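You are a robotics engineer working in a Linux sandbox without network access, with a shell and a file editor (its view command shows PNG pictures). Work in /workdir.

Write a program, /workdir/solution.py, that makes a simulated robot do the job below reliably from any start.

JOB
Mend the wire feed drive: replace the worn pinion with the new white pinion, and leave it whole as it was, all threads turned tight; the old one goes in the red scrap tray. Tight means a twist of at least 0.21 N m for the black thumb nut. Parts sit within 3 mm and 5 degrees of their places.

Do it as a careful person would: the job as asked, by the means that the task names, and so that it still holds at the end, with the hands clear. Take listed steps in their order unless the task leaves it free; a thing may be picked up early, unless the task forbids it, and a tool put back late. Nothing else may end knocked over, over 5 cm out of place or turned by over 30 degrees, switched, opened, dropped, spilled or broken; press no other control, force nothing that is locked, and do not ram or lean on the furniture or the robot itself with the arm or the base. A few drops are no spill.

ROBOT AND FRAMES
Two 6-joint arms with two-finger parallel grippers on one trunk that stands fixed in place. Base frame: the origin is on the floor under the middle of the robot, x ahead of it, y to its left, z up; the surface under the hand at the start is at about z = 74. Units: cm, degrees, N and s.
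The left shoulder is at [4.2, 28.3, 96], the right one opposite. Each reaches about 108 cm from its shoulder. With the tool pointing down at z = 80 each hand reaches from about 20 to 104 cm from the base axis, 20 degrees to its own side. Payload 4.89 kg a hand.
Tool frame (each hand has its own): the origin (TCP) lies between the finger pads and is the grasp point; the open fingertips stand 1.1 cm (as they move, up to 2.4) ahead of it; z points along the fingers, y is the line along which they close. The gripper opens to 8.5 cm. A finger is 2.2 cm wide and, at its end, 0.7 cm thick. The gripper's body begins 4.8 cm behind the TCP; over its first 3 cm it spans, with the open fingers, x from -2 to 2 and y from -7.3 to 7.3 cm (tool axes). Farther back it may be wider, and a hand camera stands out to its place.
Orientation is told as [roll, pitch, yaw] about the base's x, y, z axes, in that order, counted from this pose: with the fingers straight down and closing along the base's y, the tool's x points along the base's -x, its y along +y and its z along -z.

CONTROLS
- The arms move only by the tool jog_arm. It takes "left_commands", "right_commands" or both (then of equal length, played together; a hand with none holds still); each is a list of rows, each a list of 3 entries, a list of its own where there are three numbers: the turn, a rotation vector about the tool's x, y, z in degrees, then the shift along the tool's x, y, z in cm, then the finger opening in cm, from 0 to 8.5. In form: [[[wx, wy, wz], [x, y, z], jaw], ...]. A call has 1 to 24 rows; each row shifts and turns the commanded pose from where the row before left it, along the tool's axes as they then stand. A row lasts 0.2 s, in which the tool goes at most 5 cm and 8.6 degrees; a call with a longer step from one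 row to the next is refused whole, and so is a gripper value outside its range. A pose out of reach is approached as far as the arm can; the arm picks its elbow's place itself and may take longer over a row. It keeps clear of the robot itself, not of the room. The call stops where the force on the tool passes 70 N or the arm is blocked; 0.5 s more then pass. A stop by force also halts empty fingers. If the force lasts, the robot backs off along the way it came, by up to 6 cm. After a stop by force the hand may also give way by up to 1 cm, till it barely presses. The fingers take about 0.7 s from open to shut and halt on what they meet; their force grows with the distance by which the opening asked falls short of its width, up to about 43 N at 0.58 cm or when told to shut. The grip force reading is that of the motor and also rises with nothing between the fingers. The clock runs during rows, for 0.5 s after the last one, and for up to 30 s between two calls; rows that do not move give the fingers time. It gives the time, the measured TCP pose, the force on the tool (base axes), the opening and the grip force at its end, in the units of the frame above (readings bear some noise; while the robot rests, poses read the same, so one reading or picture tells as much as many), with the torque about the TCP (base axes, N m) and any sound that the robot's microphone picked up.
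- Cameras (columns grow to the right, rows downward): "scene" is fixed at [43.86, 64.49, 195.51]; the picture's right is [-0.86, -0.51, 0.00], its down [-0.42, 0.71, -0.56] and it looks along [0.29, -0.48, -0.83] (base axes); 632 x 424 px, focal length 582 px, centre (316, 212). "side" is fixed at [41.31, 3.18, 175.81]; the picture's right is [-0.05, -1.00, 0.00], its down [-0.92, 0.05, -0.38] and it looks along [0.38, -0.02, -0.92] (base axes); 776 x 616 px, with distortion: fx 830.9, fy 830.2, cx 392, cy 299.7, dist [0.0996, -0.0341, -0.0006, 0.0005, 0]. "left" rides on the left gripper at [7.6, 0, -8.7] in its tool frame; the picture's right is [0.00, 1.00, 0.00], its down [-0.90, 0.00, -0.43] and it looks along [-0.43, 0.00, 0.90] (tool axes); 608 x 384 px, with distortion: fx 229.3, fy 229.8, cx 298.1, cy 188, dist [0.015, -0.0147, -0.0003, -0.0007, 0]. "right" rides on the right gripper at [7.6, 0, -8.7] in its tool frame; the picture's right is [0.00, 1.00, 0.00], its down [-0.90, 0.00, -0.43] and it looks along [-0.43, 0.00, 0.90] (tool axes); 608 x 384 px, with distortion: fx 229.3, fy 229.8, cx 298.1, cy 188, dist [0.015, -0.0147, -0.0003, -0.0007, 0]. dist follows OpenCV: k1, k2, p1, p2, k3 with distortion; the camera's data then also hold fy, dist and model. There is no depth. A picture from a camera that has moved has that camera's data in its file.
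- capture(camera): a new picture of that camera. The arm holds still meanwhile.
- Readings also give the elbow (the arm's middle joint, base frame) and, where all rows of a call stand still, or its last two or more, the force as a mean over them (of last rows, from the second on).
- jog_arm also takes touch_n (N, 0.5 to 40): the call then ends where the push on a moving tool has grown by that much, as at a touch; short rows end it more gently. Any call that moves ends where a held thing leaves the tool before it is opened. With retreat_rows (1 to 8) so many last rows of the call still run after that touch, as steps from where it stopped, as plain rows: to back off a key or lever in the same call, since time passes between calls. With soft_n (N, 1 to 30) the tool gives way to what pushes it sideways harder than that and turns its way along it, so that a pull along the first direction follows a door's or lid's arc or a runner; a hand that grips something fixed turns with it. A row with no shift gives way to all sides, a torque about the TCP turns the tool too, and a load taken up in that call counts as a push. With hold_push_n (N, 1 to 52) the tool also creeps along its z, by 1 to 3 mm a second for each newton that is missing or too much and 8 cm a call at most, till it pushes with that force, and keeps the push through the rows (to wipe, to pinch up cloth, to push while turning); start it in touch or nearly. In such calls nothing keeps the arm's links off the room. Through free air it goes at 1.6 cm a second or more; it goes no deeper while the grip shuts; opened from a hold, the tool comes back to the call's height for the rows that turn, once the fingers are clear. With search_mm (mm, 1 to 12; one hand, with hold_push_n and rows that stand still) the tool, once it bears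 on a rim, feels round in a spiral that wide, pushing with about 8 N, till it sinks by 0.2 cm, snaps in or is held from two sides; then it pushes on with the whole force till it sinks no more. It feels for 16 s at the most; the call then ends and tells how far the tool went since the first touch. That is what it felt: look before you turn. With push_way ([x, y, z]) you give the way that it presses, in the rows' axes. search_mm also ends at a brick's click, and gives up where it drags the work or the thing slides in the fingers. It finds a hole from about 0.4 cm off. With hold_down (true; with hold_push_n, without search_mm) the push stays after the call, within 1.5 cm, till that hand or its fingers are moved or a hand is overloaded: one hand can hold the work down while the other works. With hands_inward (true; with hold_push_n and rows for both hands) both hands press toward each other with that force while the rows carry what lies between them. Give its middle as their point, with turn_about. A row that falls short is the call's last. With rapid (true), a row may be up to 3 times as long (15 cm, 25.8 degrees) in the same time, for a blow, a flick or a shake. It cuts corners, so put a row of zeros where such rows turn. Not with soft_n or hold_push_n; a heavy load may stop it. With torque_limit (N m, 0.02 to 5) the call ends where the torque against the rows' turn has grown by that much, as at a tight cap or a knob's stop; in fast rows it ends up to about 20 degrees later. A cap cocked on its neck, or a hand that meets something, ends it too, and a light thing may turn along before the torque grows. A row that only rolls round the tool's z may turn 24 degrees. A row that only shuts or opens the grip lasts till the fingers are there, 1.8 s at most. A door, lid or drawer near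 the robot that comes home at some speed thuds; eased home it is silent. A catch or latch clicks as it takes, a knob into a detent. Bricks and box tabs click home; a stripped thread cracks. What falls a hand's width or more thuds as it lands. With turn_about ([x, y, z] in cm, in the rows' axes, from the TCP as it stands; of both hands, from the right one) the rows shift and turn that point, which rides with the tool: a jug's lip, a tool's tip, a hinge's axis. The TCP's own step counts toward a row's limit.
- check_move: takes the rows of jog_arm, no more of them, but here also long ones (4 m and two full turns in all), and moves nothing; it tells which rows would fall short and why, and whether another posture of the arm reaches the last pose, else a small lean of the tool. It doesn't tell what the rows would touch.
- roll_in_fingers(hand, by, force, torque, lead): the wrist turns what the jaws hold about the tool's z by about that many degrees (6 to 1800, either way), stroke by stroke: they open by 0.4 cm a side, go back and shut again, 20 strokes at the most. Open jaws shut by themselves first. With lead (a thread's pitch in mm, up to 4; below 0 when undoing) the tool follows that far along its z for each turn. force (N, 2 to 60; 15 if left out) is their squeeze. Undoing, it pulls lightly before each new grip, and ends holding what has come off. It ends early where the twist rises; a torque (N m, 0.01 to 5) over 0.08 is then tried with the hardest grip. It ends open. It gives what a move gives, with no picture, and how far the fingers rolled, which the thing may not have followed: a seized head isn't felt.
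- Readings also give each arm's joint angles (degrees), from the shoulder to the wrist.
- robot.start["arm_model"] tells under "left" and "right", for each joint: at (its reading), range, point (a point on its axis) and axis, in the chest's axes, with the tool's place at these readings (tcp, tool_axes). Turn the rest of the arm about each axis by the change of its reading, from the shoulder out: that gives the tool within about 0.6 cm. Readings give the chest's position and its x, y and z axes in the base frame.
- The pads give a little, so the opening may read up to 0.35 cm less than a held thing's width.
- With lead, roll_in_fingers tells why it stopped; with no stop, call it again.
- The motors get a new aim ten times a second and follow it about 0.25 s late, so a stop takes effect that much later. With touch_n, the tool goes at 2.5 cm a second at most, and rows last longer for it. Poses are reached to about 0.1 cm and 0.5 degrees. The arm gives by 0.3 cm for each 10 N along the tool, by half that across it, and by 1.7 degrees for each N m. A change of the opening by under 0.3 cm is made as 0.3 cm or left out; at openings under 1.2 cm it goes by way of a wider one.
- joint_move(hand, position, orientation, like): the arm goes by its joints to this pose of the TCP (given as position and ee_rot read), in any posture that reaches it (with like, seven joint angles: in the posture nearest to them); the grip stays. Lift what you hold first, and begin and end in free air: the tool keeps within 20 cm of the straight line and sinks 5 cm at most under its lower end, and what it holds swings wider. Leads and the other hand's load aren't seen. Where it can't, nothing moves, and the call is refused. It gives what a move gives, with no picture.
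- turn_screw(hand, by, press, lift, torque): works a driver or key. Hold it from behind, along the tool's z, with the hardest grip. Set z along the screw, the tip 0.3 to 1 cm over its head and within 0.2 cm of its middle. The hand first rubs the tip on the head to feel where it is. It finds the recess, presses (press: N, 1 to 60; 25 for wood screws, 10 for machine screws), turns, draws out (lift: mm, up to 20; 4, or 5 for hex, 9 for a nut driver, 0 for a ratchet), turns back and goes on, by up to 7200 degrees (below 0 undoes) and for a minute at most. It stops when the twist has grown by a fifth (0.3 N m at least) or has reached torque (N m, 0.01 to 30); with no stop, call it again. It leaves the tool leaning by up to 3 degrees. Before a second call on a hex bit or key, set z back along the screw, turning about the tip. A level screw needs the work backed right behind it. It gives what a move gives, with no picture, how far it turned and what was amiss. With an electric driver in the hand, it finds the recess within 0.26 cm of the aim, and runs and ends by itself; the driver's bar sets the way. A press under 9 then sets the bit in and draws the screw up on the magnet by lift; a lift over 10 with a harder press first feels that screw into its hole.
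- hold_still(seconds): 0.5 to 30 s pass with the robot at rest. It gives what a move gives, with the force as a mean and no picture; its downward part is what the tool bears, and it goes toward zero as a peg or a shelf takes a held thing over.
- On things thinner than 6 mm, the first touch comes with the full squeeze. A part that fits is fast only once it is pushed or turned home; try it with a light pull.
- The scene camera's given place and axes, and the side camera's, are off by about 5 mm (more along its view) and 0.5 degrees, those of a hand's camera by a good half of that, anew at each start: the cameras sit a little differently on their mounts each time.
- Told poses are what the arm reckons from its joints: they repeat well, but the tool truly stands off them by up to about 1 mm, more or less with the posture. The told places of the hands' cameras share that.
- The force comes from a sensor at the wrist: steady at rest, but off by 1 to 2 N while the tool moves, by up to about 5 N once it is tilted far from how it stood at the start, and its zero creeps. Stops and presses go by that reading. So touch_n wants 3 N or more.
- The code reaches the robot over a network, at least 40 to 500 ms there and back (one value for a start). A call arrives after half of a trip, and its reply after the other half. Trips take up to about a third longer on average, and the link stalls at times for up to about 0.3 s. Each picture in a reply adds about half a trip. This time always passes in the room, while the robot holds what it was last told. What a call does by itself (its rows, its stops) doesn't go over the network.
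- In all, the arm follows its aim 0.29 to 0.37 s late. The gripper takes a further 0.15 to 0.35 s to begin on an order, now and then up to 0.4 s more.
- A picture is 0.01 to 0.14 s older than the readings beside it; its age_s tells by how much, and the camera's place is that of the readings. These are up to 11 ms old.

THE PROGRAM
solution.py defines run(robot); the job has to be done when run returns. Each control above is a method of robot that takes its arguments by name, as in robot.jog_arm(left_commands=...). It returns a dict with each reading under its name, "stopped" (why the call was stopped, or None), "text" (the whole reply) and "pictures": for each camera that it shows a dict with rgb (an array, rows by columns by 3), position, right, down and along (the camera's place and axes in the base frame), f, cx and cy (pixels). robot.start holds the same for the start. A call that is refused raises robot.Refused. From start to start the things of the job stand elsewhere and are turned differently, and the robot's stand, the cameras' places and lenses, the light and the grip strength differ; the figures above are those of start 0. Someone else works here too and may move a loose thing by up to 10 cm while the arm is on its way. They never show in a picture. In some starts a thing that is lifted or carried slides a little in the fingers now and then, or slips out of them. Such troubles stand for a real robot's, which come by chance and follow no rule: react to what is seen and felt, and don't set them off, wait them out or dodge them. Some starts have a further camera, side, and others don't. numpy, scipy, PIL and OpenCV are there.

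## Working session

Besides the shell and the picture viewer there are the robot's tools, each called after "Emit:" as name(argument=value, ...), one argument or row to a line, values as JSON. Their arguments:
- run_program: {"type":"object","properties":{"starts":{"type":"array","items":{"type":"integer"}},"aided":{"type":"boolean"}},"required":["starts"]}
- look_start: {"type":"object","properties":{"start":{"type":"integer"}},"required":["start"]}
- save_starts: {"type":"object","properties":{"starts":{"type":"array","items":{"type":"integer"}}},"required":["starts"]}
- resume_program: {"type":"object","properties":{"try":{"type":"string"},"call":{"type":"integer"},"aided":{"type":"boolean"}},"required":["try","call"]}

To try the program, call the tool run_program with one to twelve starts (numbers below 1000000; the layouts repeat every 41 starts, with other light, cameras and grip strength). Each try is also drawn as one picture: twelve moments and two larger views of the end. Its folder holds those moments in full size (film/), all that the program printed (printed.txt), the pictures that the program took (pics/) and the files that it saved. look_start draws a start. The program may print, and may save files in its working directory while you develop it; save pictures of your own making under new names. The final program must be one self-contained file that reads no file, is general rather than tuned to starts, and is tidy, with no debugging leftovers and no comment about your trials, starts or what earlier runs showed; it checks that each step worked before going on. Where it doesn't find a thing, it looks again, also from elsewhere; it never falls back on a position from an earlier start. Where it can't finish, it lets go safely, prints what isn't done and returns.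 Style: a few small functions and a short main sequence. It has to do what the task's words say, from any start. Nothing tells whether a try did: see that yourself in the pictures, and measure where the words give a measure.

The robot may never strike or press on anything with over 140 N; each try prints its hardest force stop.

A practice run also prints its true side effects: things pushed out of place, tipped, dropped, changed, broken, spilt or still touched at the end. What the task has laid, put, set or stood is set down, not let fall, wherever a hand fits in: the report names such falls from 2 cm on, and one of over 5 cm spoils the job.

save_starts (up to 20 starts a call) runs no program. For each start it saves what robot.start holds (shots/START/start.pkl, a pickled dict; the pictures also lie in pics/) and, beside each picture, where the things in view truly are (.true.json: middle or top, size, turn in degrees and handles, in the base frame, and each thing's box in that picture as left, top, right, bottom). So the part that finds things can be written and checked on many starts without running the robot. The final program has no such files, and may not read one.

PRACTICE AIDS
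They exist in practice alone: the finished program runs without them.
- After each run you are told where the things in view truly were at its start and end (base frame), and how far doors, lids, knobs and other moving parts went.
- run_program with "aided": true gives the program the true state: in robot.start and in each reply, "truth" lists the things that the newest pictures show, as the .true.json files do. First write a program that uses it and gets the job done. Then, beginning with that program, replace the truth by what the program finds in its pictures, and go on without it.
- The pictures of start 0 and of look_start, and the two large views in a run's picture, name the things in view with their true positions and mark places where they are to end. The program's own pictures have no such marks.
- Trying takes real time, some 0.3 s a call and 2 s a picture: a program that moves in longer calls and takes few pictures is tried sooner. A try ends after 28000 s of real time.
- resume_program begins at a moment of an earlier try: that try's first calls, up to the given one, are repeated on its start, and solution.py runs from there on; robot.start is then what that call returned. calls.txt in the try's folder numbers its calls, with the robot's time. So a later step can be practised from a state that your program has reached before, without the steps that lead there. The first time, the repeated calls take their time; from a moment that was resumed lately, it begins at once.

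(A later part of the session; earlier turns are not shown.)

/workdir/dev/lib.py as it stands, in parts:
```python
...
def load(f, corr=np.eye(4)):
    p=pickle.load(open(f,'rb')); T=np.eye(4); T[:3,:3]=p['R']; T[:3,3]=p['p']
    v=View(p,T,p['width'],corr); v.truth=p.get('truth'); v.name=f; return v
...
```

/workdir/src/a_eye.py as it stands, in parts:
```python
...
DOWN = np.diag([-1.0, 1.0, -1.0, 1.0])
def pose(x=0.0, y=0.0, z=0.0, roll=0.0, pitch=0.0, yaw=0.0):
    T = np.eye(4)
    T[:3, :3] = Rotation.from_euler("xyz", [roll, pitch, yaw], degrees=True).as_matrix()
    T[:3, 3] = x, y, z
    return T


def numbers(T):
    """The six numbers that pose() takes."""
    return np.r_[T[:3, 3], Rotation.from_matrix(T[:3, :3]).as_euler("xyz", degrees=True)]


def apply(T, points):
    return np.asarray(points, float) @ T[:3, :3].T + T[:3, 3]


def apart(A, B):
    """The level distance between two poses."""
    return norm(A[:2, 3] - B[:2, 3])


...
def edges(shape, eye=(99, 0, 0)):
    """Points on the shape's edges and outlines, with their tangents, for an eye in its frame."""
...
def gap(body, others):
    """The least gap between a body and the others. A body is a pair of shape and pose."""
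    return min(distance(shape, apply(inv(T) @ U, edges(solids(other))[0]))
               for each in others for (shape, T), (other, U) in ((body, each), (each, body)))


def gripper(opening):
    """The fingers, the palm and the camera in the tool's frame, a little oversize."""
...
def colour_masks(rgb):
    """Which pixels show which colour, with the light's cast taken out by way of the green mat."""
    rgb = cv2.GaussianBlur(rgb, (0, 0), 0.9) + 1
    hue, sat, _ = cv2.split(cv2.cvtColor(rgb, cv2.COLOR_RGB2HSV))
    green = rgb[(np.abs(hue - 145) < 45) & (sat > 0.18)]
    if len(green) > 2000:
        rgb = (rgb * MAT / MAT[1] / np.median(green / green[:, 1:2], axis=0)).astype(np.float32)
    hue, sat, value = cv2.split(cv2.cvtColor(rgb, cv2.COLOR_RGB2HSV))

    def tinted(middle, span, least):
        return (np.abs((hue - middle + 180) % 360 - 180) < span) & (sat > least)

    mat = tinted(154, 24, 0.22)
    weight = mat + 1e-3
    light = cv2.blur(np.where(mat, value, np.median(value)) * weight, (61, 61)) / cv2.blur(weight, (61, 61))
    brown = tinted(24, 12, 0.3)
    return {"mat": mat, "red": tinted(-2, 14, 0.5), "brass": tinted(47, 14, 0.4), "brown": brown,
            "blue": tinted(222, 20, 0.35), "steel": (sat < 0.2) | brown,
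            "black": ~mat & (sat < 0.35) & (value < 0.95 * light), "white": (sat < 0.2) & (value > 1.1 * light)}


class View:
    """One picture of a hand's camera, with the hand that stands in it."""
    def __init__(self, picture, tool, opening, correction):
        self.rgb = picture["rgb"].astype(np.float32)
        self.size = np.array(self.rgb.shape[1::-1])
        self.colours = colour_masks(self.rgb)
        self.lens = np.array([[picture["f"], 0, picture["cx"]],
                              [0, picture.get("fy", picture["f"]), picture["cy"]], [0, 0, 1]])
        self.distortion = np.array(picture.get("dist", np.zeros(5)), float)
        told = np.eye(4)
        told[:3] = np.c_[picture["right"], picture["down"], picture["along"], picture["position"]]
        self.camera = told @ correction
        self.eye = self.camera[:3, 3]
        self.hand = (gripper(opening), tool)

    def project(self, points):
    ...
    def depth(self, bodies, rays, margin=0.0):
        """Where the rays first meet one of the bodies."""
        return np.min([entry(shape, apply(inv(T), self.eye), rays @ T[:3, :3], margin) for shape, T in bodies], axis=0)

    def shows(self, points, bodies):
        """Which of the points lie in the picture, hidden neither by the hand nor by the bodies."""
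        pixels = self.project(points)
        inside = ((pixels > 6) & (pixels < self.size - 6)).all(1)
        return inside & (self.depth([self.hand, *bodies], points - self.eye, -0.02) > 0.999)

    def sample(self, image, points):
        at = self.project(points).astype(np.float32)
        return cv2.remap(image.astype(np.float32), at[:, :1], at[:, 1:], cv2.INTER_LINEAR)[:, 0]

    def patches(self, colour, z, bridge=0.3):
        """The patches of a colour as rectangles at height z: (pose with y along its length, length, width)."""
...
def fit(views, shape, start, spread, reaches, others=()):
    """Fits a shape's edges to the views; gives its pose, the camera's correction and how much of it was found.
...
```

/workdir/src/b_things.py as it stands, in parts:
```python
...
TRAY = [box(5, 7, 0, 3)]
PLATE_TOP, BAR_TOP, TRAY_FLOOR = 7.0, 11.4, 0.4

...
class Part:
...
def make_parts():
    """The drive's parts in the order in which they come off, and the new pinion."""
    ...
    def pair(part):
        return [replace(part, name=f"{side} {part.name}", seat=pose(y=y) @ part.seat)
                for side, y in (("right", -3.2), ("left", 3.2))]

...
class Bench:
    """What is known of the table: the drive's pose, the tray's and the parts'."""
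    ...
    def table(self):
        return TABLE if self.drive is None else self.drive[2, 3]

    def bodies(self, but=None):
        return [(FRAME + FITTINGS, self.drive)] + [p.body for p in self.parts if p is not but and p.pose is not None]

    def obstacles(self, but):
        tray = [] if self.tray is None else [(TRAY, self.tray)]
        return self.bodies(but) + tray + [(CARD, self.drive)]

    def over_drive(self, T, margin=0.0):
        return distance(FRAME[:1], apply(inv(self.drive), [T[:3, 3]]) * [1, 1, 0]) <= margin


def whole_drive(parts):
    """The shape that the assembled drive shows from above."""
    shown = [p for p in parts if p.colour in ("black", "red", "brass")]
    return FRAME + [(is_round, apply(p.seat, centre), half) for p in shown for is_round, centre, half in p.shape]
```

View /workdir/v/a.png

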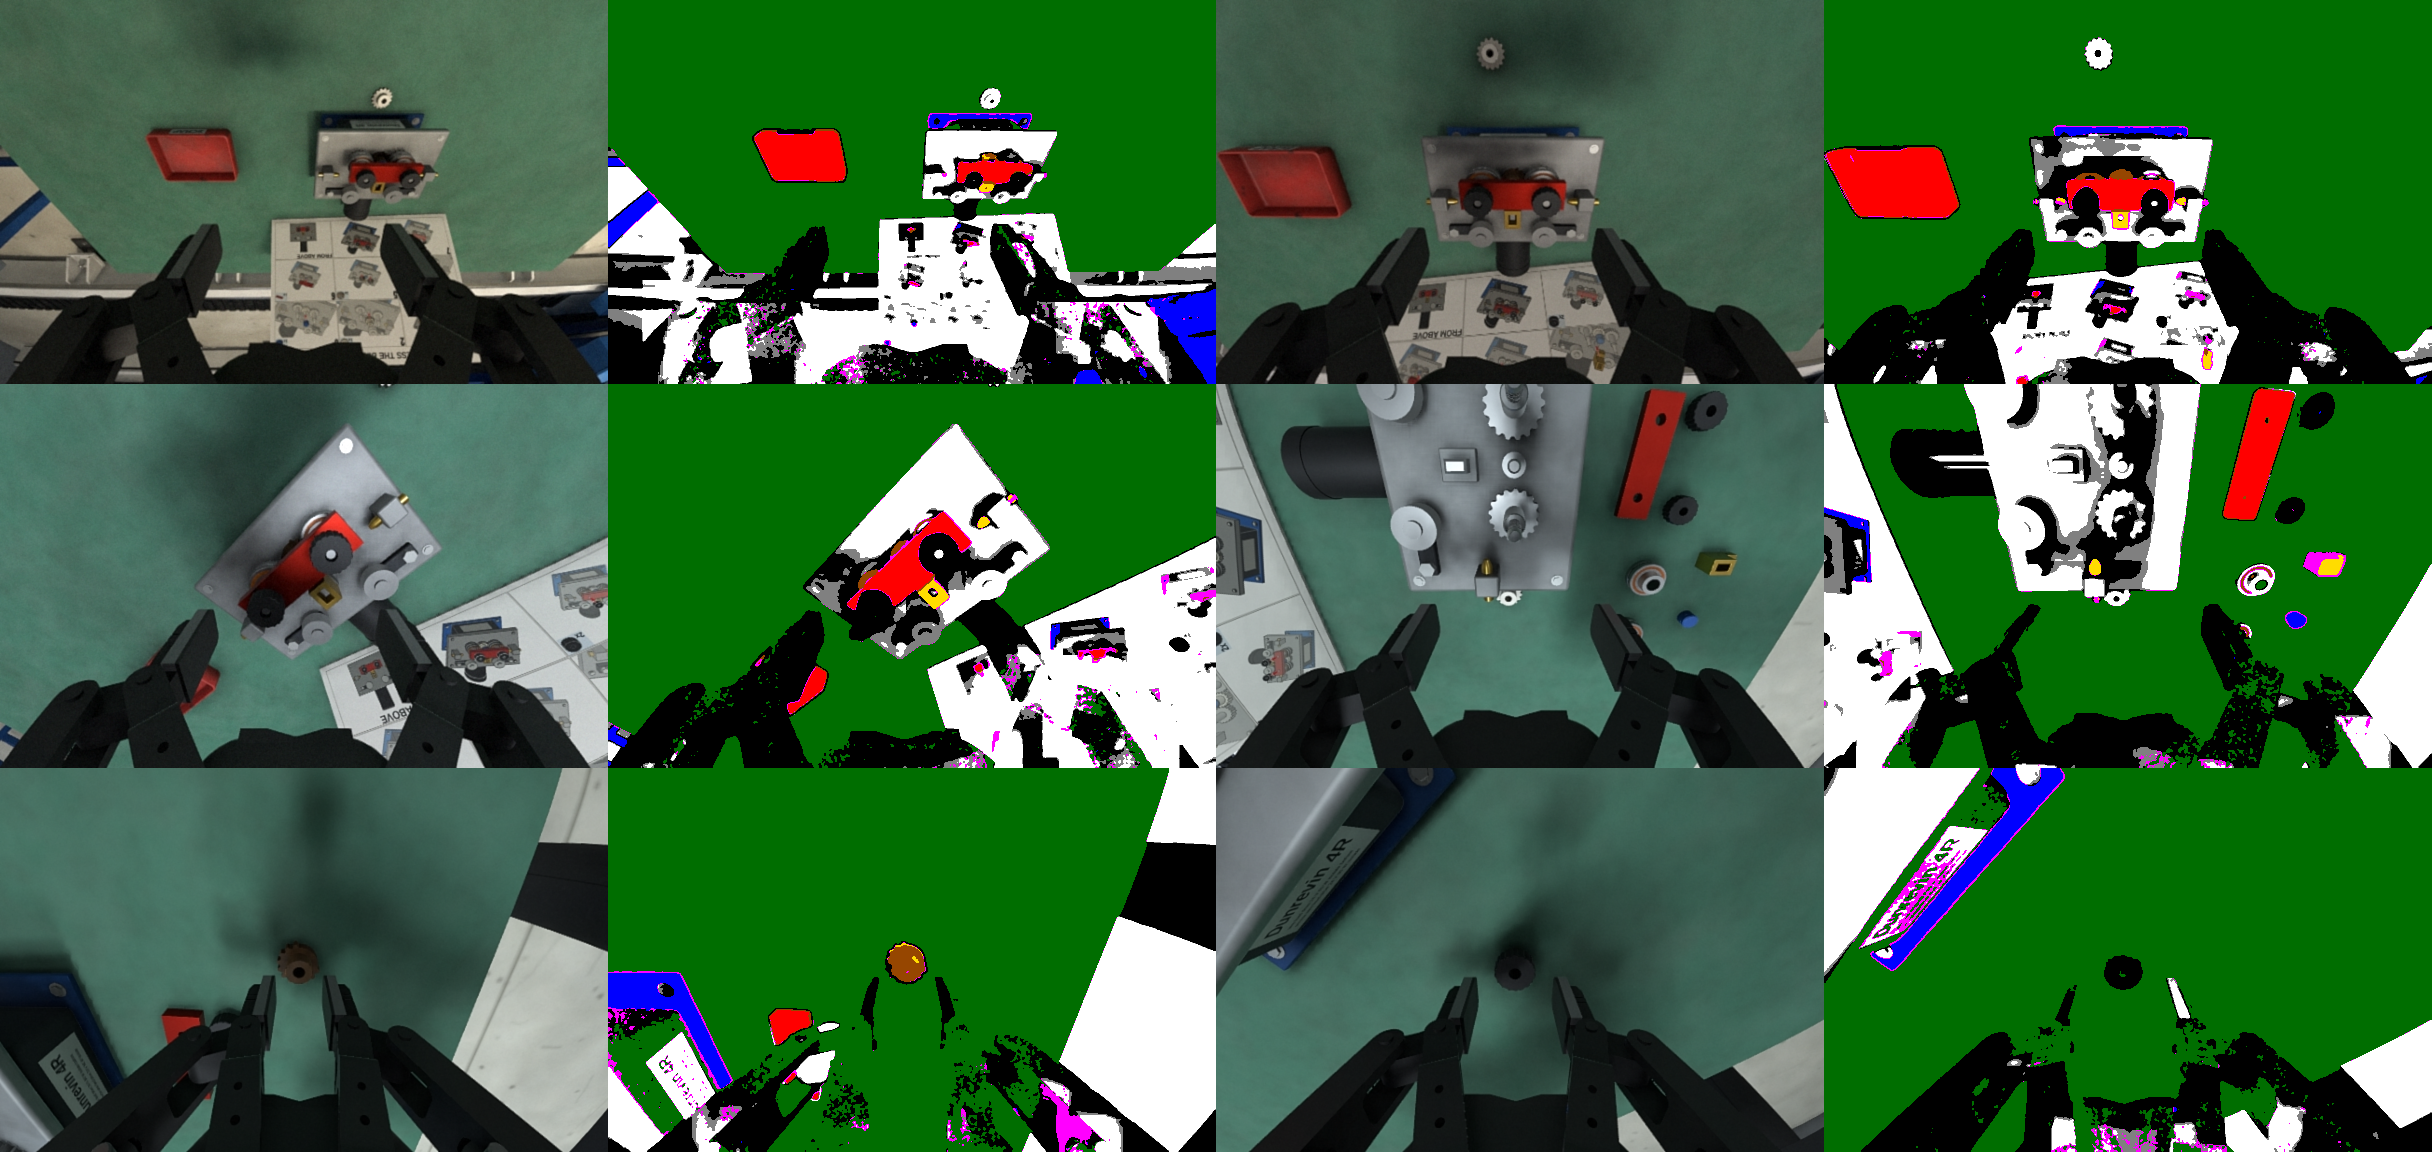

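```bash
cd /workdir && python - <<'EOF'
s=open('src/a_eye.py').read()
s=s.replace('''    weight = mat + 1e-3
    light = cv2.blur(np.where(mat, value, np.median(value)) * weight, (61, 61)) / cv2.blur(weight, (61, 61))
''','''    lit = mat & (value > 30)
    light = cv2.blur(np.where(lit, value, 0.01 * np.median(value)), (61, 61)) / cv2.blur(np.where(lit, 1, 0.01), (61, 61))
''').replace('tinted(47, 14, 0.4)','tinted(62, 29, 0.4)').replace('brown = tinted(24, 12, 0.3)','brown = tinted(23, 14, 0.3)')
open('src/a_eye.py','w').write(s)
s=open('src/b_things.py').read()
s=s.replace("PLATE_TOP, BAR_TOP, TRAY_FLOOR = 7.0, 11.4, 0.4","""TABLE = 74.0
PLATE_TOP, BAR_TOP, TRAY_FLOOR = 7.0, 11.4, 0.4
CLEAR = 13.8        # over the table: above all of the drive
TRAVEL = 17.5       # over the table: the tool's height as it travels and looks""")
open('src/b_things.py','w').write(s)
EOF
cat > src/c_arm.py <<'EOF'
# ------------------------------------------------------------------- the arm

class Trouble(Exception):
    """A step went wrong; a fresh look and another try may mend it."""


def hand_pose(x, y, z, yaw=0.0, pitch=0.0):
    return pose(x, y, z, 0, pitch, yaw) @ DOWN


def raised(T, z):
    """The pose, brought to height z."""
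    return pose(z=z - T[2, 3]) @ T


class Arm:
    def __init__(self, robot, side):
        self.robot, self.side = robot, side
        self.correction = np.eye(4)     # from the camera's told place to its true one
        self.part = self.hold = None    # what the fingers carry, and its pose in the tool's frame
        self.read(robot.start)
        self.jaw = min(self.width, 8.5)

    def read(self, reply):
        self.tool = pose(*reply[f"{self.side}_position"], *reply[f"{self.side}_ee_rot"]) @ DOWN
        self.yaw = reply[f"{self.side}_ee_rot"][2]
        self.width = reply[f"{self.side}_grip_width"]
        self.twist = reply[f"{self.side}_wrist_torque"][2]
        self.stopped, self.heard = reply.get("stopped"), reply.get("heard")
        self.reply = reply  #DEV

    def play(self, steps, **options):
        """Plays steps, each a pose in the tool's frame. Tells whether they were stopped."""
        rows = [[Rotation.from_matrix(step[:3, :3]).as_rotvec(degrees=True).tolist(), step[:3, 3].tolist(), float(self.jaw)]
                for step in steps]
        for first in range(0, len(rows), 24):
            self.read(self.robot.jog_arm(**{f"{self.side}_commands": rows[first:first + 24]}, **options))
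            trace(self, options)  #DEV
            if self.part and (self.width < self.part.width - 0.8 or "left the tool" in (self.stopped or "")):
                part, self.part = self.part, None
                part.pose = self.tool @ self.hold
                raise Trouble(f"the {part.name} slipped from the fingers")
            if self.stopped:
                return True
        return False

    def steps(self, goals, length, ease=(1.0,)):
        way = [numbers(self.tool @ DOWN)]
        for goal in goals:
            goal = numbers(goal @ DOWN)
            count = max(norm((goal - way[-1])[:3]) / length, norm((goal - way[-1])[3:]) / 8, 1)
            way += list(np.linspace(way[-1], goal, int(np.ceil(count)) + 1)[1:])
        way[-1:] = [way[-2] + share * (way[-1] - way[-2]) for share in ease]
        return [inv(pose(*a) @ DOWN) @ pose(*b) @ DOWN for a, b in zip(way, way[1:])]

    def move(self, *goals):
        """Goes through free air, by way of the given poses."""
        stopped = self.play(self.steps(goals, 4.0, ease=(0.55, 0.85, 1.0, 1.0)))
        if stopped or norm((self.tool - goals[-1])[:3, 3]) > 0.6:
            raise Trouble(f"the {self.side} hand did not get to {goals[-1][:3, 3].round()}")

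    def feel(self, goal, force):
        """Goes slowly toward a pose until it meets that force. Tells whether it did."""
        return self.play(self.steps([goal], 0.3), touch_n=force)

    def spin(self, degrees, lead=0.0, per_row=24.0, **options):
        """Rolls clockwise as seen from above, sinking by lead cm a turn. Gives the degrees rolled."""
        rows, before = int(np.ceil(abs(degrees) / per_row)), self.yaw
        self.play([pose(z=lead * degrees / 360 / rows, yaw=degrees / rows)] * rows, **options)
        return before - self.yaw

    def grip(self, opening):
        self.jaw = opening
        if opening:
            self.part = None
        self.play([np.eye(4)])

    def travel(self, goal, z):
        """Rises to height z, goes over the goal and sinks to it."""
        z = max(z, goal[2, 3])
        rise = [raised(self.tool, z)] if self.tool[2, 3] < z - 0.3 else []
        self.move(*rise, *([raised(goal, z)] if goal[2, 3] < z else []), goal)

    def look(self):
        picture = self.robot.capture(camera=self.side)["pictures"][self.side]
        keep_view(self, picture)  #DEV
        return View(picture, self.tool, self.width, self.correction)

    def look_from(self, goal, z):
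        self.jaw = 8.5
        self.travel(goal, z)
        return self.look()


EOF
cat > src/d_find.py <<'EOF'
# ------------------------------------------------------------------- finding

def survey(arm, bench, places):
    """Wide views of the table from these places, one after the other."""
    for x, y in places:
        yield arm.look_from(hand_pose(x, y, bench.table + 32, pitch=-15), bench.table + TRAVEL)


def drive_in(view, shape):
    """The drive's pose if the view shows it, going by its red bar."""
    guesses = [raised(T, TABLE) @ pose(yaw=turn) for T, length, width in view.patches("red", TABLE + BAR_TOP, 3.5)
               if 8.5 < length < 12.5 and width < 6.5 for turn in (0, 180)]
    fits = [fit([view], shape, T, (1, 1, 0.5, 0, 0, 10), (9, 7, 5, 4, 3, 2, 2)) for T in guesses]
    fits = [(found.sum(), T) for T, _, found in fits if len(found) > 150 and found.mean() > 0.35]
    note("drive_in", [(round(a), numbers(T)) for a, T in fits])  #DEV
    return max(fits, key=lambda pair: pair[0])[1] if fits else None


def tray_in(view, table):
    """The tray's pose if the view shows it whole."""
    for T, length, width in view.patches("red", table + 3, 1.0):
        corners = apply(T, [[-5, -7, 0], [-5, 7, 0], [5, -7, 0], [5, 7, 0]])
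        if 12.5 < length < 17.5 and 8.5 < width < 13 and view.shows(corners, []).all():
            return fit([view], TRAY, raised(T, table), (1, 1, 0, 0, 0, 8), (9, 6, 4, 3, 2))[0]
    return None


def calibrate(arm, shape, T, spread, yaws):
    """Looks at a thing from all sides to learn both where it is and where the camera sits on the hand."""
    x, y, z = T[:3, 3]
    views = [arm.look_from(hand_pose(x, y, z + TRAVEL + 0.5, yaw), z + TRAVEL) for yaw in yaws]
    T, correction, found = fit(views, shape, T, (*spread, 0.3, 0.3, 0.3, 0.4, 0.4, 0.4), (12, 9, 7, 5, 4, 3, 2, 2, 2))
    note("calibrate", numbers(T), numbers(correction), found.mean(), len(found))  #DEV
    if found.mean() < 0.35:
        raise Trouble(f"the {arm.side} camera's views do not agree")
    arm.correction = arm.correction @ correction
    return T, views


def find_drive(arm, bench):
    """Finds the drive by eye and its height by touch."""
    shape = whole_drive(bench.parts)
    for view in survey(arm, bench, [(66, 12), (66, 32), (66, -8), (54, 12), (76, 22)]):
        T = drive_in(view, shape)
        if T is not None:
            break
    else:
        raise Trouble("the drive was not found")
    bench.tray = tray_in(view, TABLE)
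    T, views = calibrate(arm, shape, raised(T, TABLE), (1, 1, 0, 0, 0, 3), (-135, -45, 45, 130))
    arm.jaw = 0.0
    tips_on_bar = T @ hand_pose(0, 0, BAR_TOP + FINGERTIPS)
    arm.travel(pose(z=2) @ tips_on_bar, TABLE + TRAVEL)
    if not arm.feel(pose(z=-2) @ tips_on_bar, 4):
        raise Trouble("the drive was not felt where it was seen")
    T = pose(z=arm.tool[2, 3] - tips_on_bar[2, 3]) @ T
    bench.drive, correction, _ = fit(views, shape, T, (1, 1, 0, 0, 0, 3, 0.5, 0.5, 0.5, 0.4, 0.4, 0.4), (5, 3, 2, 2, 2))
    note("drive", numbers(bench.drive), numbers(correction))  #DEV
    arm.correction = views[0].correction @ correction
    for part in bench.parts:
        if part.seated:
            part.pose = bench.drive @ part.seat


def colour_share(view, part, T, others):
    """How much of the part, were it at T, shows its colour."""
    corners = view.project(apply(T, edges(part.shape)[0]))
    low, high = np.clip([corners.min(0), corners.max(0)], 0, view.size - 1).astype(int)
    pixels = np.mgrid[low[0]:high[0] + 1, low[1]:high[1] + 1].reshape(2, -1).T
    rays = view.rays(pixels)
    x, y = pixels[view.depth([(part.shape, T)], rays, -0.05) < view.depth([view.hand, *others], rays)].T
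    return view.colours[part.colour][y, x].mean() if len(x) > 30 else 0.0


def guesses(view, bench, part):
    """Poses that the part may have, going by the patches of its colour."""
    span = np.ptp(edges(part.shape)[0], axis=0).max()
    middle = np.mean([edges(part.shape)[0].min(0), edges(part.shape)[0].max(0)], axis=0)
    for level in (0, PLATE_TOP):
        for T, length, _ in view.patches(part.colour, bench.table + level + middle[2], 0.6):
            if 0.55 * span < length < 1.8 * span and bench.over_drive(T) == (level > 0):
                for turn in [0] if len(part.turns) > 1 else range(0, 360, 30):
                    yield T @ pose(yaw=turn) @ pose(*-middle)


def part_in(view, bench, part):
    """The part's pose if the view shows it."""
    others = bench.bodies(but=part)
    known = [] if part.pose is None else [part.pose, bench.drive @ part.seat]
    best, best_score = None, 0.0
    for guess in [*known, *guesses(view, bench, part)]:
        if not view.shows(guess[None, :3, 3], []).all():
            continue
        T, _, found = fit([view], part.shape, guess, (0.5, 0.5, 0.03, 0, 0, 15 * (len(part.turns) < 3)), (7, 5, 3, 2, 2, 2), others)
        score, share = (found - 0.25).sum(), colour_share(view, part, T, others)
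        taken = any(p is not part and p.pose is not None and norm((p.pose - T)[:3, 3]) < 0.5 for p in bench.parts)
        note("  guess", part.name, numbers(T), len(found), round(found.mean(), 2) if len(found) else 0, round(score), round(share, 2), taken)  #DEV
        if score > best_score and found.mean() > 0.4 and share > 0.5 and not taken:
            best, best_score = T, score
    return best


def find(arm, bench, part):
    """Finds a loose part: where it was last, or else all round the drive. Ends with a look from right above it."""
    z = bench.table + TRAVEL
    last = [] if part.pose is None else [(*part.pose[:2, 3], z, yaw) for yaw in (0, 90)]
    around = [(*apply(bench.drive, (x, y, 0))[:2], z + 10, yaw) for x, y, yaw in SEARCH]
    for place in last + around:
        for _ in range(3):
            T = part_in(arm.look_from(hand_pose(*place), z), bench, part)
            if T is None:
                break
            part.pose = T
            if apart(T, pose(*place)) < 2.5 and place[2] == z:
                note("found", part.name, numbers(inv(bench.drive) @ T))  #DEV
                return
            place = (*T[:2, 3], z, place[3])
    raise Trouble(f"the {part.name} was not found")


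def free_place(arm, bench, radius, toward):
    """A bare place on the mat in front of the drive, as near to the given point as may be."""
    spots = [bench.drive @ pose(x, y) for x in np.arange(-29, -12.9, 2) for y in np.arange(-20, 20.1, 2)]
    spots.sort(key=lambda T: apart(T, toward))
    ring = np.mgrid[-1:1.01:0.1, -1:1.01:0.1, 0:1].reshape(3, -1).T
    ring = ring[norm(ring, axis=1) <= 1] * radius
    for y in (0, -12, 12):
        view = arm.look_from(bench.drive @ hand_pose(-16, y, TRAVEL + 8), bench.table + TRAVEL)
        for T in spots:
            if view.sample(view.colours["mat"], apply(T, ring)).min() > 0.5 and view.shows(apply(T, ring), []).all():
                return T
    raise Trouble("there is no bare place on the table")


EOF
python - <<'EOF'
s=open('/workdir/src/a_eye.py').read()
s=s.replace("        self.camera = told @ correction\n","        self.correction, self.camera = correction, told @ correction\n")
open('/workdir/src/a_eye.py','w').write(s)
s=open('/workdir/src/d_find.py').read()
s=s.replace("finding\n\n","""finding

FINGERTIPS = 2.38   # shut, ahead of the tool's origin
SEARCH = [(-8, 0, 0), (0, 18, 0), (0, -18, 0), (8, 14, -90), (8, -14, 90), (-20, 14, 0), (-20, -14, 0), (4, 34, 0)]


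""",1)
open('/workdir/src/d_find.py','w').write(s)
EOF
cat > src/e_act.py <<'EOF'
# ------------------------------------------------------------------ handling

TRIES = 8
LEAD, THREAD = 0.125, 2200      # of the nuts: cm a turn, and degrees from first thread to tight
TIGHT = 0.30                    # N m
STROKE = (-140, 130)            # the yaws between which the hand turns a nut
WOBBLE = [(0, 0), (0.16, 0), (-0.16, 0), (0, 0.16), (0, -0.16), (0.3, 0), (-0.3, 0)]


def yaw_of(T):
    return numbers(T)[5]


def best_grasp(bench, part):
    """The tool's pose for taking the part: clear of all else, and turned as little as may be."""
    if part.seated:
        return part.pose @ part.grip
    usual = yaw_of(bench.drive @ part.seat @ part.grip @ DOWN)
    near = [body for body in bench.obstacles(but=part) if gap(part.body, [body]) < 13]

    def merit(tool):
        yaw = yaw_of(tool @ DOWN)
        room = gap((gripper(part.opening), tool), near) if near else 1.0
        return min(room, 1.0) - abs(yaw - usual) / 1000 - (abs(yaw) > 135)

    return max((part.pose @ pose(yaw=turn) @ part.grip for turn in part.turns), key=merit)


def close_on(arm, bench, part, tool):
    """Brings the open fingers down around the part and shuts them."""
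    arm.jaw = part.opening
    above = CLEAR if bench.over_drive(tool, 2) else part.height + 1
    arm.travel(raised(tool, max(bench.table + above + FINGERTIPS, tool[2, 3] + 1)), bench.table + TRAVEL)
    arm.feel(tool, 8)
    if arm.tool[2, 3] > tool[2, 3] + 0.3:
        raise Trouble(f"the fingers met something over the {part.name}")
    arm.grip(0.0)
    if abs(arm.width - part.width) > 0.3:
        raise Trouble(f"the fingers missed the {part.name}")


def lift(arm, bench, part, tool):
    """Draws the gripped part up, off its post if it is on one."""
    arm.part, arm.hold = part, inv(tool) @ part.pose
    part.seated = False
    if bench.over_drive(part.pose):
        if arm.feel(pose(z=part.travel + 0.3) @ arm.tool, 30):
            raise Trouble(f"the {part.name} does not come off")


def pick(arm, bench, part):
    tool = best_grasp(bench, part)
    close_on(arm, bench, part, tool)
    lift(arm, bench, part, tool)


def carry(arm, bench, goal):
    """Carries the held part to a pose: high over the drive and low elsewhere."""
    start = arm.tool @ arm.hold
    way = []
    for here, there in ((start, goal), (goal, start)):
        leg = [raised(here, max(here[2, 3], bench.table + 4.5))]
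        if bench.over_drive(here, 7.5) or not in_front(bench, here):
            leg = [raised(here, max(here[2, 3], bench.table + CLEAR))]
            if in_front(bench, there):
                x, y, _ = apply(inv(bench.drive), here[:3, 3])
                leg.append(pose(*(bench.drive[:3, 0] * min(0, -9 - x))) @ leg[0])
        way.append(leg)
    arm.move(*[T @ inv(arm.hold) for T in [*way[0], *way[1][::-1], goal]])


def in_front(bench, T):
    return apply(inv(bench.drive), T[:3, 3])[0] < -12


def held_at(arm, place):
    """The held part's pose at a place, turned as the part allows so that the hand turns least."""
    return min((place @ pose(yaw=turn) for turn in arm.part.turns),
               key=lambda T: abs(yaw_of(T @ inv(arm.hold) @ DOWN) - yaw_of(arm.part.grip @ DOWN)))


def release(arm):
    part = arm.part
    part.pose = arm.tool @ arm.hold
    arm.grip(part.opening)
    arm.move(pose(z=part.height + 0.5) @ arm.tool)


def set_down(arm, bench, place):
    """Lowers the held part onto a place until it stands there."""
    part, place = arm.part, held_at(arm, place)
    carry(arm, bench, pose(z=1.5) @ place)
    if not arm.feel(pose(z=-0.8) @ place @ inv(arm.hold), 4):
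        raise Trouble(f"the {part.name} met no ground")
    note("set down", part.name, "height", (arm.tool @ arm.hold - place)[2, 3].round(2))  #DEV
    release(arm)
    part.pose = place


def slide_in_fingers(arm, bench):
    """How far the held part has slid in the fingers, going by a picture."""
    part, T = arm.part, arm.tool @ arm.hold
    view = arm.look()
    fits = [fit([view], part.shape, pose(z=z) @ T, (0.03, 0.03, 0.5, 0, 0, 0), (4, 3, 2, 2)) for z in (0, -0.5, 0.5)]
    seen, _, found = max(fits, key=lambda result: result[2].sum())
    note("in hand", part.name, numbers(inv(T) @ seen), found.mean().round(2), len(found))  #DEV
    return abs((seen - T)[2, 3])


def insert(arm, bench, seat, depth, force):
    """Threads the held part onto its post and lowers it to within depth of its seat."""
    part = arm.part
    tool = seat @ inv(arm.hold)
    hover = pose(z=part.travel + 0.5) @ tool
    carry(arm, bench, hover @ arm.hold)
    if slide_in_fingers(arm, bench) > 0.3:
        raise Trouble(f"the {part.name} has slid in the fingers")
    for x, y in WOBBLE:
        arm.move(hover @ pose(x, y))
        arm.feel(pose(z=-0.8) @ tool @ pose(x, y), 8)
        height = (arm.tool - tool)[2, 3]
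        note("insert", part.name, (x, y), "height", height.round(2), arm.heard)  #DEV
        if height < depth:
            return tool
        arm.move(raised(arm.tool, hover[2, 3]))
    raise Trouble(f"the {part.name} does not go onto its post")


def take_new_grip(arm, nut, yaw):
    arm.grip(nut.opening)
    arm.spin(arm.yaw - yaw)
    arm.grip(0.0)


def unscrew(arm, bench, nut):
    """Turns a nut back, stroke by stroke, until a light pull lifts it."""
    tool = hand_pose(*(nut.pose @ nut.grip)[:3, 3], STROKE[0])
    close_on(arm, bench, nut, tool)
    turned = 0.0
    while turned < 2 * THREAD:
        turned -= arm.spin(STROKE[0] - STROKE[1], LEAD * (turned < THREAD))
        level = arm.tool
        if turned > 0.85 * THREAD:
            if not arm.feel(pose(z=0.7) @ level, 6):
                note("unscrewed", turned)  #DEV
                nut.pose = arm.tool @ inv(nut.grip)
                arm.part, arm.hold, nut.seated = nut, inv(nut.grip), False
                return
            arm.move(level)
        take_new_grip(arm, nut, STROKE[0])
    raise Trouble(f"the {nut.name} does not come off its thread")


def twist_up(arm, zero):
    """Turns on in small steps while the nut resists. Tells whether it got tight."""
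    curve = []  #DEV
    for _ in range(9):
        arm.play([np.eye(4)] * 2)
        curve.append(round(arm.twist - zero, 2)); note("  twist", arm.yaw, curve)  #DEV
        if arm.twist - zero > TIGHT:
            return True
        if arm.twist - zero < 0.08:
            return False
        arm.spin(4)
    return False


def screw_on(arm, nut, zero):
    """Turns the nut that is held on its stud until it is tight."""
    arm.part, turned = None, 0.0
    while turned < 2 * THREAD:
        fast = turned < 0.72 * THREAD
        turned += arm.spin(arm.yaw - STROKE[0], LEAD * (turned < THREAD), 24 if fast else 8, torque_limit=0.2)
        note("stroke", round(turned), arm.stopped and arm.stopped[:40], arm.twist, arm.width, arm.tool[2, 3])  #DEV
        if (arm.stopped or not fast) and twist_up(arm, zero):
            return
        take_new_grip(arm, nut, STROKE[1])
    raise Trouble(f"the {nut.name} does not get tight")


def let_go(arm, bench):
    """Frees the hand: what it holds is set down, if that can be done."""
    try:
        if arm.part:
            set_down(arm, bench, arm.part.parking)
    except Trouble as trouble:
        print(trouble)
    arm.grip(max(arm.width + 1.0, 2.8) if arm.width < 7 else 8.5)
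    arm.play(arm.steps([raised(arm.tool, bench.table + TRAVEL)], 2.0))


def persist(step, arm, bench, *things):
    """Does a step, and again after any trouble."""
    for _ in range(TRIES):
        try:
            note("==", step.__name__, [getattr(t, "name", "") for t in things])  #DEV
            return step(arm, bench, *things)
        except Trouble as trouble:
            print(trouble)
            note("TROUBLE", trouble, numbers(inv(bench.drive) @ arm.tool @ DOWN) if bench.drive is not None else "")  #DEV
            let_go(arm, bench)
    raise Trouble(f"gave up after {TRIES} tries")


EOF
cat > src/z_job.py <<'EOF'
# ------------------------------------------------------------------- the job

def take_off(arm, bench, part):
    """Takes a part off the drive and leaves it standing on the table."""
    if part.parking is None:
        radius = np.abs(edges(part.shape)[0][:, :2]).max(0) + (3.2, 2.8)
        toward = pose(62, -5) if part.colour == "brown" else bench.drive @ pose(-17, 2)
        part.parking = free_place(arm, bench, (*radius, 0), toward)
    if not part.seated:
        find(arm, bench, part)
        if not bench.over_drive(part.pose) and part.colour != "brown":
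            return
    if part.seated and part.colour == "black":
        unscrew(arm, bench, part)
    else:
        pick(arm, bench, part)
    set_down(arm, bench, part.parking)


def put_on(arm, bench, part):
    """Fetches a part and makes it fast in its seat."""
    find(arm, bench, part)
    if part.parking is None:
        part.parking = part.pose
    pick(arm, bench, part)
    seat = held_at(arm, bench.drive @ part.seat)
    if part.colour == "black":
        seat = hand_pose(*(seat @ part.grip)[:3, 3], STROKE[1]) @ arm.hold
        zero = arm.twist
        insert(arm, bench, seat, 0.95, 8)
        screw_on(arm, part, zero)
        arm.part = part
    elif part.colour == "blue":
        tool = insert(arm, bench, seat, 0.55, 8)
        arm.feel(pose(z=-1.5) @ tool, 25)
        note("cap", arm.heard, (arm.tool - tool)[2, 3])  #DEV
    else:
        insert(arm, bench, seat, 0.35, 8)
    release(arm)
    part.pose, part.seated = seat, True


def scrap(arm, bench, part):
    """Stands a part in the tray."""
    x, y = (bench.tray if bench.tray is not None else bench.drive @ pose(0, -30))[:2, 3]
    for view in survey(arm, bench, [(x - 8, y), (x - 8, y - 15), (x - 8, y + 15), (x - 20, y)]):
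        bench.tray = tray_in(view, bench.table)
        if bench.tray is not None:
            break
    else:
        raise Trouble("the tray was not found")
    find(arm, bench, part)
    pick(arm, bench, part)
    carry(arm, bench, held_at(arm, bench.tray @ pose(z=CLEAR)))
    tray = tray_in(arm.look(), bench.table)
    note("tray", numbers(bench.tray), None if tray is None else numbers(tray))  #DEV
    set_down(arm, bench, (bench.tray if tray is None else tray) @ pose(z=TRAY_FLOOR))


def stand_by(arm, bench):
    """Takes the hand out of the other's way."""
    side = 1 if arm.side == "left" else -1
    arm.travel(hand_pose(52, 45 * side, bench.table + 33), bench.table + TRAVEL + 5)


def run(robot):
    left, right = Arm(robot, "left"), Arm(robot, "right")
    old, new = make_parts()
    bench = Bench([*old, new])
    worn = old[-1]
    try:
        stand_by(right, bench)
        persist(find_drive, left, bench)
        for part in old:
            persist(take_off, left, bench, part)
        stand_by(left, bench)
        worn.pose, _ = calibrate(right, worn.shape, worn.pose, (0.3, 0.3, 0, 0, 0, 0), (-90, 0, 90))
        persist(scrap, right, bench, worn)
        stand_by(right, bench)
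        for part in [new, *old[-2::-1]]:
            persist(put_on, left, bench, part)
        stand_by(left, bench)
        print("done")
    except Trouble as trouble:
        print("not done:", trouble)
EOF
cat > dev/hooks.py <<'EOF'
import pickle, time
np.set_printoptions(precision=2, suppress=True, linewidth=200)
_LOG = open("log.txt", "w"); _T = [0.0]; _N = [0]
def note(*a):
    print("%6.1f" % _T[0], *a, file=_LOG, flush=True)
def trace(arm, options):
    r = arm.reply; _T[0] = r["time"]
    note("      .", arm.side[0], numbers(arm.tool @ DOWN), "w", arm.width, "F", r[arm.side + "_force"], "T", arm.twist, options or "", (arm.stopped or "")[:60], arm.heard or "")
def keep_view(arm, picture):
    _N[0] += 1; p = {k: v for k, v in picture.items() if k != "rgb"}
    p.update(tool=arm.tool, width=arm.width, correction=arm.correction, jpg=cv2.imencode(".png", picture["rgb"])[1], part=arm.part and arm.part.name)
    pickle.dump(p, open("v%03d.pkl" % _N[0], "wb")); note("view", _N[0])


EOF
cat > build.sh <<'EOF'
#!/bin/sh
# build.sh dev|final
cd /workdir
if [ "$1" = final ]; then cat src/[0a-z]_*.py | grep -v '#DEV$' > solution.py
else cat src/0_*.py dev/hooks.py src/[a-z]_*.py $2 > solution.py; fi
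python -m py_compile solution.py && wc -l solution.py
EOF
chmod +x build.sh; cat >> dev/lib.py <<'EOF'
VERBOSE=[True]
def note(*a):
    if VERBOSE[0]: print(*a)
def lv(run,n):
    p=pickle.load(open(f'/workdir/runs/{run}/v{n:03d}.pkl','rb')); p['rgb']=cv2.imdecode(p['jpg'],1)
    v=View(p,p['tool'],p['width'],p['correction']); v.tool=p['tool']; v.name=f'{run}/{n}'; return v
EOF
cat > dev/t5.py <<'EOF'
from lib import *
import time
old,new=make_parts(); shape=whole_drive(old); cal=pickle.load(open('dev/calib.pkl','rb'))
for s in (1,2,3,7,9,14,29,33):
    t=time.time(); v=load(f'runs/010_start{s}/s0.pkl'); T=drive_in(v,shape); tr=tray_in(v,74)
    views=[load(f'runs/010_start{s}/c{k}.pkl') for k in range(4)]
    T2,M,found=fit(views, shape, raised(T,74), (1,1,0,0,0,3, 0.3, 0.3, 0.3, 0.4, 0.4, 0.4), (12, 9, 7, 5, 4, 3, 2, 2, 2))
    print(s,'tray',None if tr is None else numbers(inv(T2)@tr),'\n  ',numbers(inv(cal[s][0])@T2),numbers(inv(cal[s][1])@M),found.mean(),time.time()-t)
    b=Bench([*old,new]); b.drive=T2
    for p in old: p.pose=T2@p.seat
    v=load(f'runs/010_start{s}/s1.pkl',M); W=part_in(v,b,new); print('   white',None if W is None else W[:3,3],[t['centre'] for t in v.truth if 'white' in t['name']])
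EOF
python dev/t5.py
```

```text
drive_in [(606, array([71.662, -5.325, 74.186,  0.   ,  0.   ,  0.073]))]
1 tray None 
   [ 0.005 -0.002 -0.     0.     0.    -0.175] [ 0.027  0.002  0.006  0.001 -0.081  0.151] 0.7732942174246598 0.7326850891113281
  guess white pinion [119.68  -26.967  74.      0.      0.     80.179] 95 0.31 6 0.26 False
  guess white pinion [ 76.955  12.616  74.001   0.      0.    -76.512] 138 0.78 73 0.73 False
  guess white pinion [ 74.326 -16.019  73.999   0.      0.     81.699] 11 0.78 6 0.0 False
  guess white pinion [ 68.902 -10.247  81.      0.      0.     43.331] 123 0.05 -24 0.23 False
   white [76.955 12.616 74.001] [[77.1, 12.6, 74.9]]
drive_in [(677, array([81.813, 15.219, 74.187,  0.   ,  0.   , -0.168])), (413, array([  81.572,   15.2  ,   74.421,    0.   ,    0.   , -179.759]))]
2 tray [  2.875 -31.516   0.      0.      0.     -0.488] 
   [-0.004  0.004 -0.     0.     0.    -0.196] [ 0.013 -0.016  0.005 -0.042 -0.058  0.16 ] 0.8010969037663797 0.789592981338501
  guess white pinion [83.479  4.091 73.999  0.     0.    88.254] 10 0.88 6 0.0 False
  guess white pinion [80.773  6.274 81.     0.     0.    88.254] 116 0.12 -15 0.34 False
   white None [[85.5, 28.5, 74.9]]
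drive_in [(690, array([76.812,  4.792, 73.864,  0.   ,  0.   , -0.266]))]
3 tray [  2.727 -31.878   0.      0.      0.      2.185] 
   [ 0.    -0.001  0.     0.     0.    -0.317] [ 0.037  0.003  0.011 -0.007 -0.115  0.295] 0.7950166574543094 0.7803103923797607
  guess white pinion [ 86.023   7.046  74.      0.      0.    -89.199] 0 0 0 0.0 False
  guess white pinion [79.123 -5.878 73.999  0.     0.    81.601] 9 0.89 6 0.0 False
  guess white pinion [ 71.672  21.61   74.001   0.      0.    -77.696] 140 0.76 71 0.75 False
  guess white pinion [ 81.253   6.695  81.      0.      0.    -89.199] 58 0.29 2 0.45 False
  guess white pinion [76.332 -3.647 81.     0.     0.    81.601] 116 0.22 -4 0.19 False
   white [71.672 21.61  74.001] [[71.7, 21.6, 74.9]]
drive_in [(630, array([77.241,  5.174, 73.974,  0.   ,  0.   ,  0.311]))]
7 tray [  3.226 -31.8     0.      0.      0.      1.537] 
   [-0.003  0.003 -0.     0.     0.     0.21 ] [-0.052 -0.     0.007 -0.006  0.144 -0.185] 0.769668885193603 0.7380771636962891
  guess white pinion [ 81.366  28.255  74.001   0.      0.    -74.826] 139 0.79 76 0.65 False
  guess white pinion [79.232 -5.599 73.999  0.     0.    81.533] 8 0.87 5 0.0 False
  guess white pinion [74.143  0.14  81.     0.     0.    35.701] 123 0.05 -25 0.22 False
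   white [81.366 28.255 74.001] [[81.4, 28.0, 74.9]]
drive_in [(618, array([82.384,  0.19 , 73.983,  0.   ,  0.   , -0.103])), (404, array([  82.372,    0.188,   74.01 ,    0.   ,    0.   , -179.402]))]
9 tray [  3.31  -31.454   0.      0.      0.      3.295] 
   [-0.001  0.004  0.     0.     0.    -0.18 ] [ 0.019  0.01   0.006  0.015 -0.069  0.147] 0.7724710403839781 0.7579007148742676
  guess white pinion [ 84.041 -10.796  73.999   0.      0.    -88.992] 11 0.76 6 0.0 False
  guess white pinion [ 71.141  -1.338  74.001   0.      0.    -89.733] 119 0.71 54 0.92 False
  guess white pinion [ 81.384  -8.592  81.      0.      0.    -88.992] 117 0.16 -11 0.17 False
   white [71.141 -1.338 74.001] [[71.1, -1.4, 74.9]]
drive_in [(673, array([71.548,  0.202, 73.97 ,  0.   ,  0.   , -0.207]))]
14 tray None 
   [ 0.002  0.003 -0.     0.     0.    -0.411] [ 0.057 -0.028  0.002 -0.067 -0.188  0.368] 0.7642234889665321 0.7446858882904053
  guess white pinion [104.39   -2.667  74.      0.      0.     -0.487] 139 0.47 30 0.28 False
  guess white pinion [ 73.594 -11.137  74.      0.      0.     81.733] 25 0.18 -2 0.0 False
  guess white pinion [68.437 14.477 74.001  0.     0.    -0.028] 141 0.74 69 0.83 False
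  guess white pinion [70.925 -8.575 81.     0.     0.    81.733] 117 0.09 -19 0.18 False
   white [68.437 14.477 74.001] [[68.4, 14.3, 74.9]]
drive_in [(572, array([86.667,  9.768, 74.4  ,  0.   ,  0.   , -0.515])), (367, array([ 86.256,   9.801,  74.648,   0.   ,   0.   , 178.03 ]))]
29 tray [  2.91  -32.205   0.      0.      0.      1.181] 
   [ 0.001  0.005 -0.     0.     0.    -0.052] [-0.02  -0.008  0.004 -0.038  0.044  0.044] 0.7619859201610403 0.7384090423583984
  guess white pinion [96.508 11.721 74.     0.     0.    83.949] 0 0 0 0.0 False
  guess white pinion [89.314 -1.027 73.999  0.     0.    81.432] 11 0.56 3 0.0 False
  guess white pinion [74.006  7.366 74.     0.     0.     0.122] 140 0.76 72 0.92 False
  guess white pinion [86.505  1.256 81.     0.     0.    81.432] 117 0.17 -9 0.14 False
  guess white pinion [84.027  4.866 81.     0.     0.    32.906] 123 0.06 -23 0.16 False
   white [74.006  7.366 74.   ] [[74.0, 7.4, 74.9]]
drive_in [(699, array([76.821, 24.984, 73.906,  0.   ,  0.   ,  0.076])), (441, array([  76.602,   24.872,   74.18 ,    0.   ,    0.   , -179.635]))]
33 tray [  2.798 -31.979   0.      0.      0.     -1.006] 
   [ 0.002  0.003 -0.     0.     0.     0.063] [-0.008  0.017  0.004  0.038  0.025 -0.05 ] 0.7733188619124811 0.8016219139099121
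  guess white pinion [121.225   9.218  74.001   0.      0.    -36.405] 65 0.58 21 0.21 False
  guess white pinion [79.413 14.183 73.999  0.     0.    81.72 ] 10 0.79 5 0.0 False
  guess white pinion [69.596 25.702 74.     0.     0.    -0.064] 124 0.74 61 0.94 False
  guess white pinion [76.509 16.421 81.     0.     0.    81.72 ] 116 0.22 -4 0.18 False
   white [69.596 25.702 74.   ] [[69.6, 25.7, 74.9]]
```

```bash
cd /workdir && python - <<'EOF'
s=open('src/d_find.py').read()
s=s.replace("views = [arm.look_from(hand_pose(x, y, z + TRAVEL + 0.5, yaw), z + TRAVEL) for yaw in yaws]","views = [arm.look_from(hand_pose(x, y + 2.5 * (-1) ** k, z + TRAVEL + 0.5, yaw), z + TRAVEL) for k, yaw in enumerate(yaws)]")
s=s.replace("if 0.55 * span < length < 1.8 * span and bench.over_drive(T) == (level > 0):","before_card = apply(inv(bench.drive), T[:3, 3])[0] < 20\n            if 0.55 * span < length < 1.8 * span and bench.over_drive(T) == (level > 0) and before_card:")
open('src/d_find.py','w').write(s)
EOF
./build.sh dev
```

```text
886 solution.py
```

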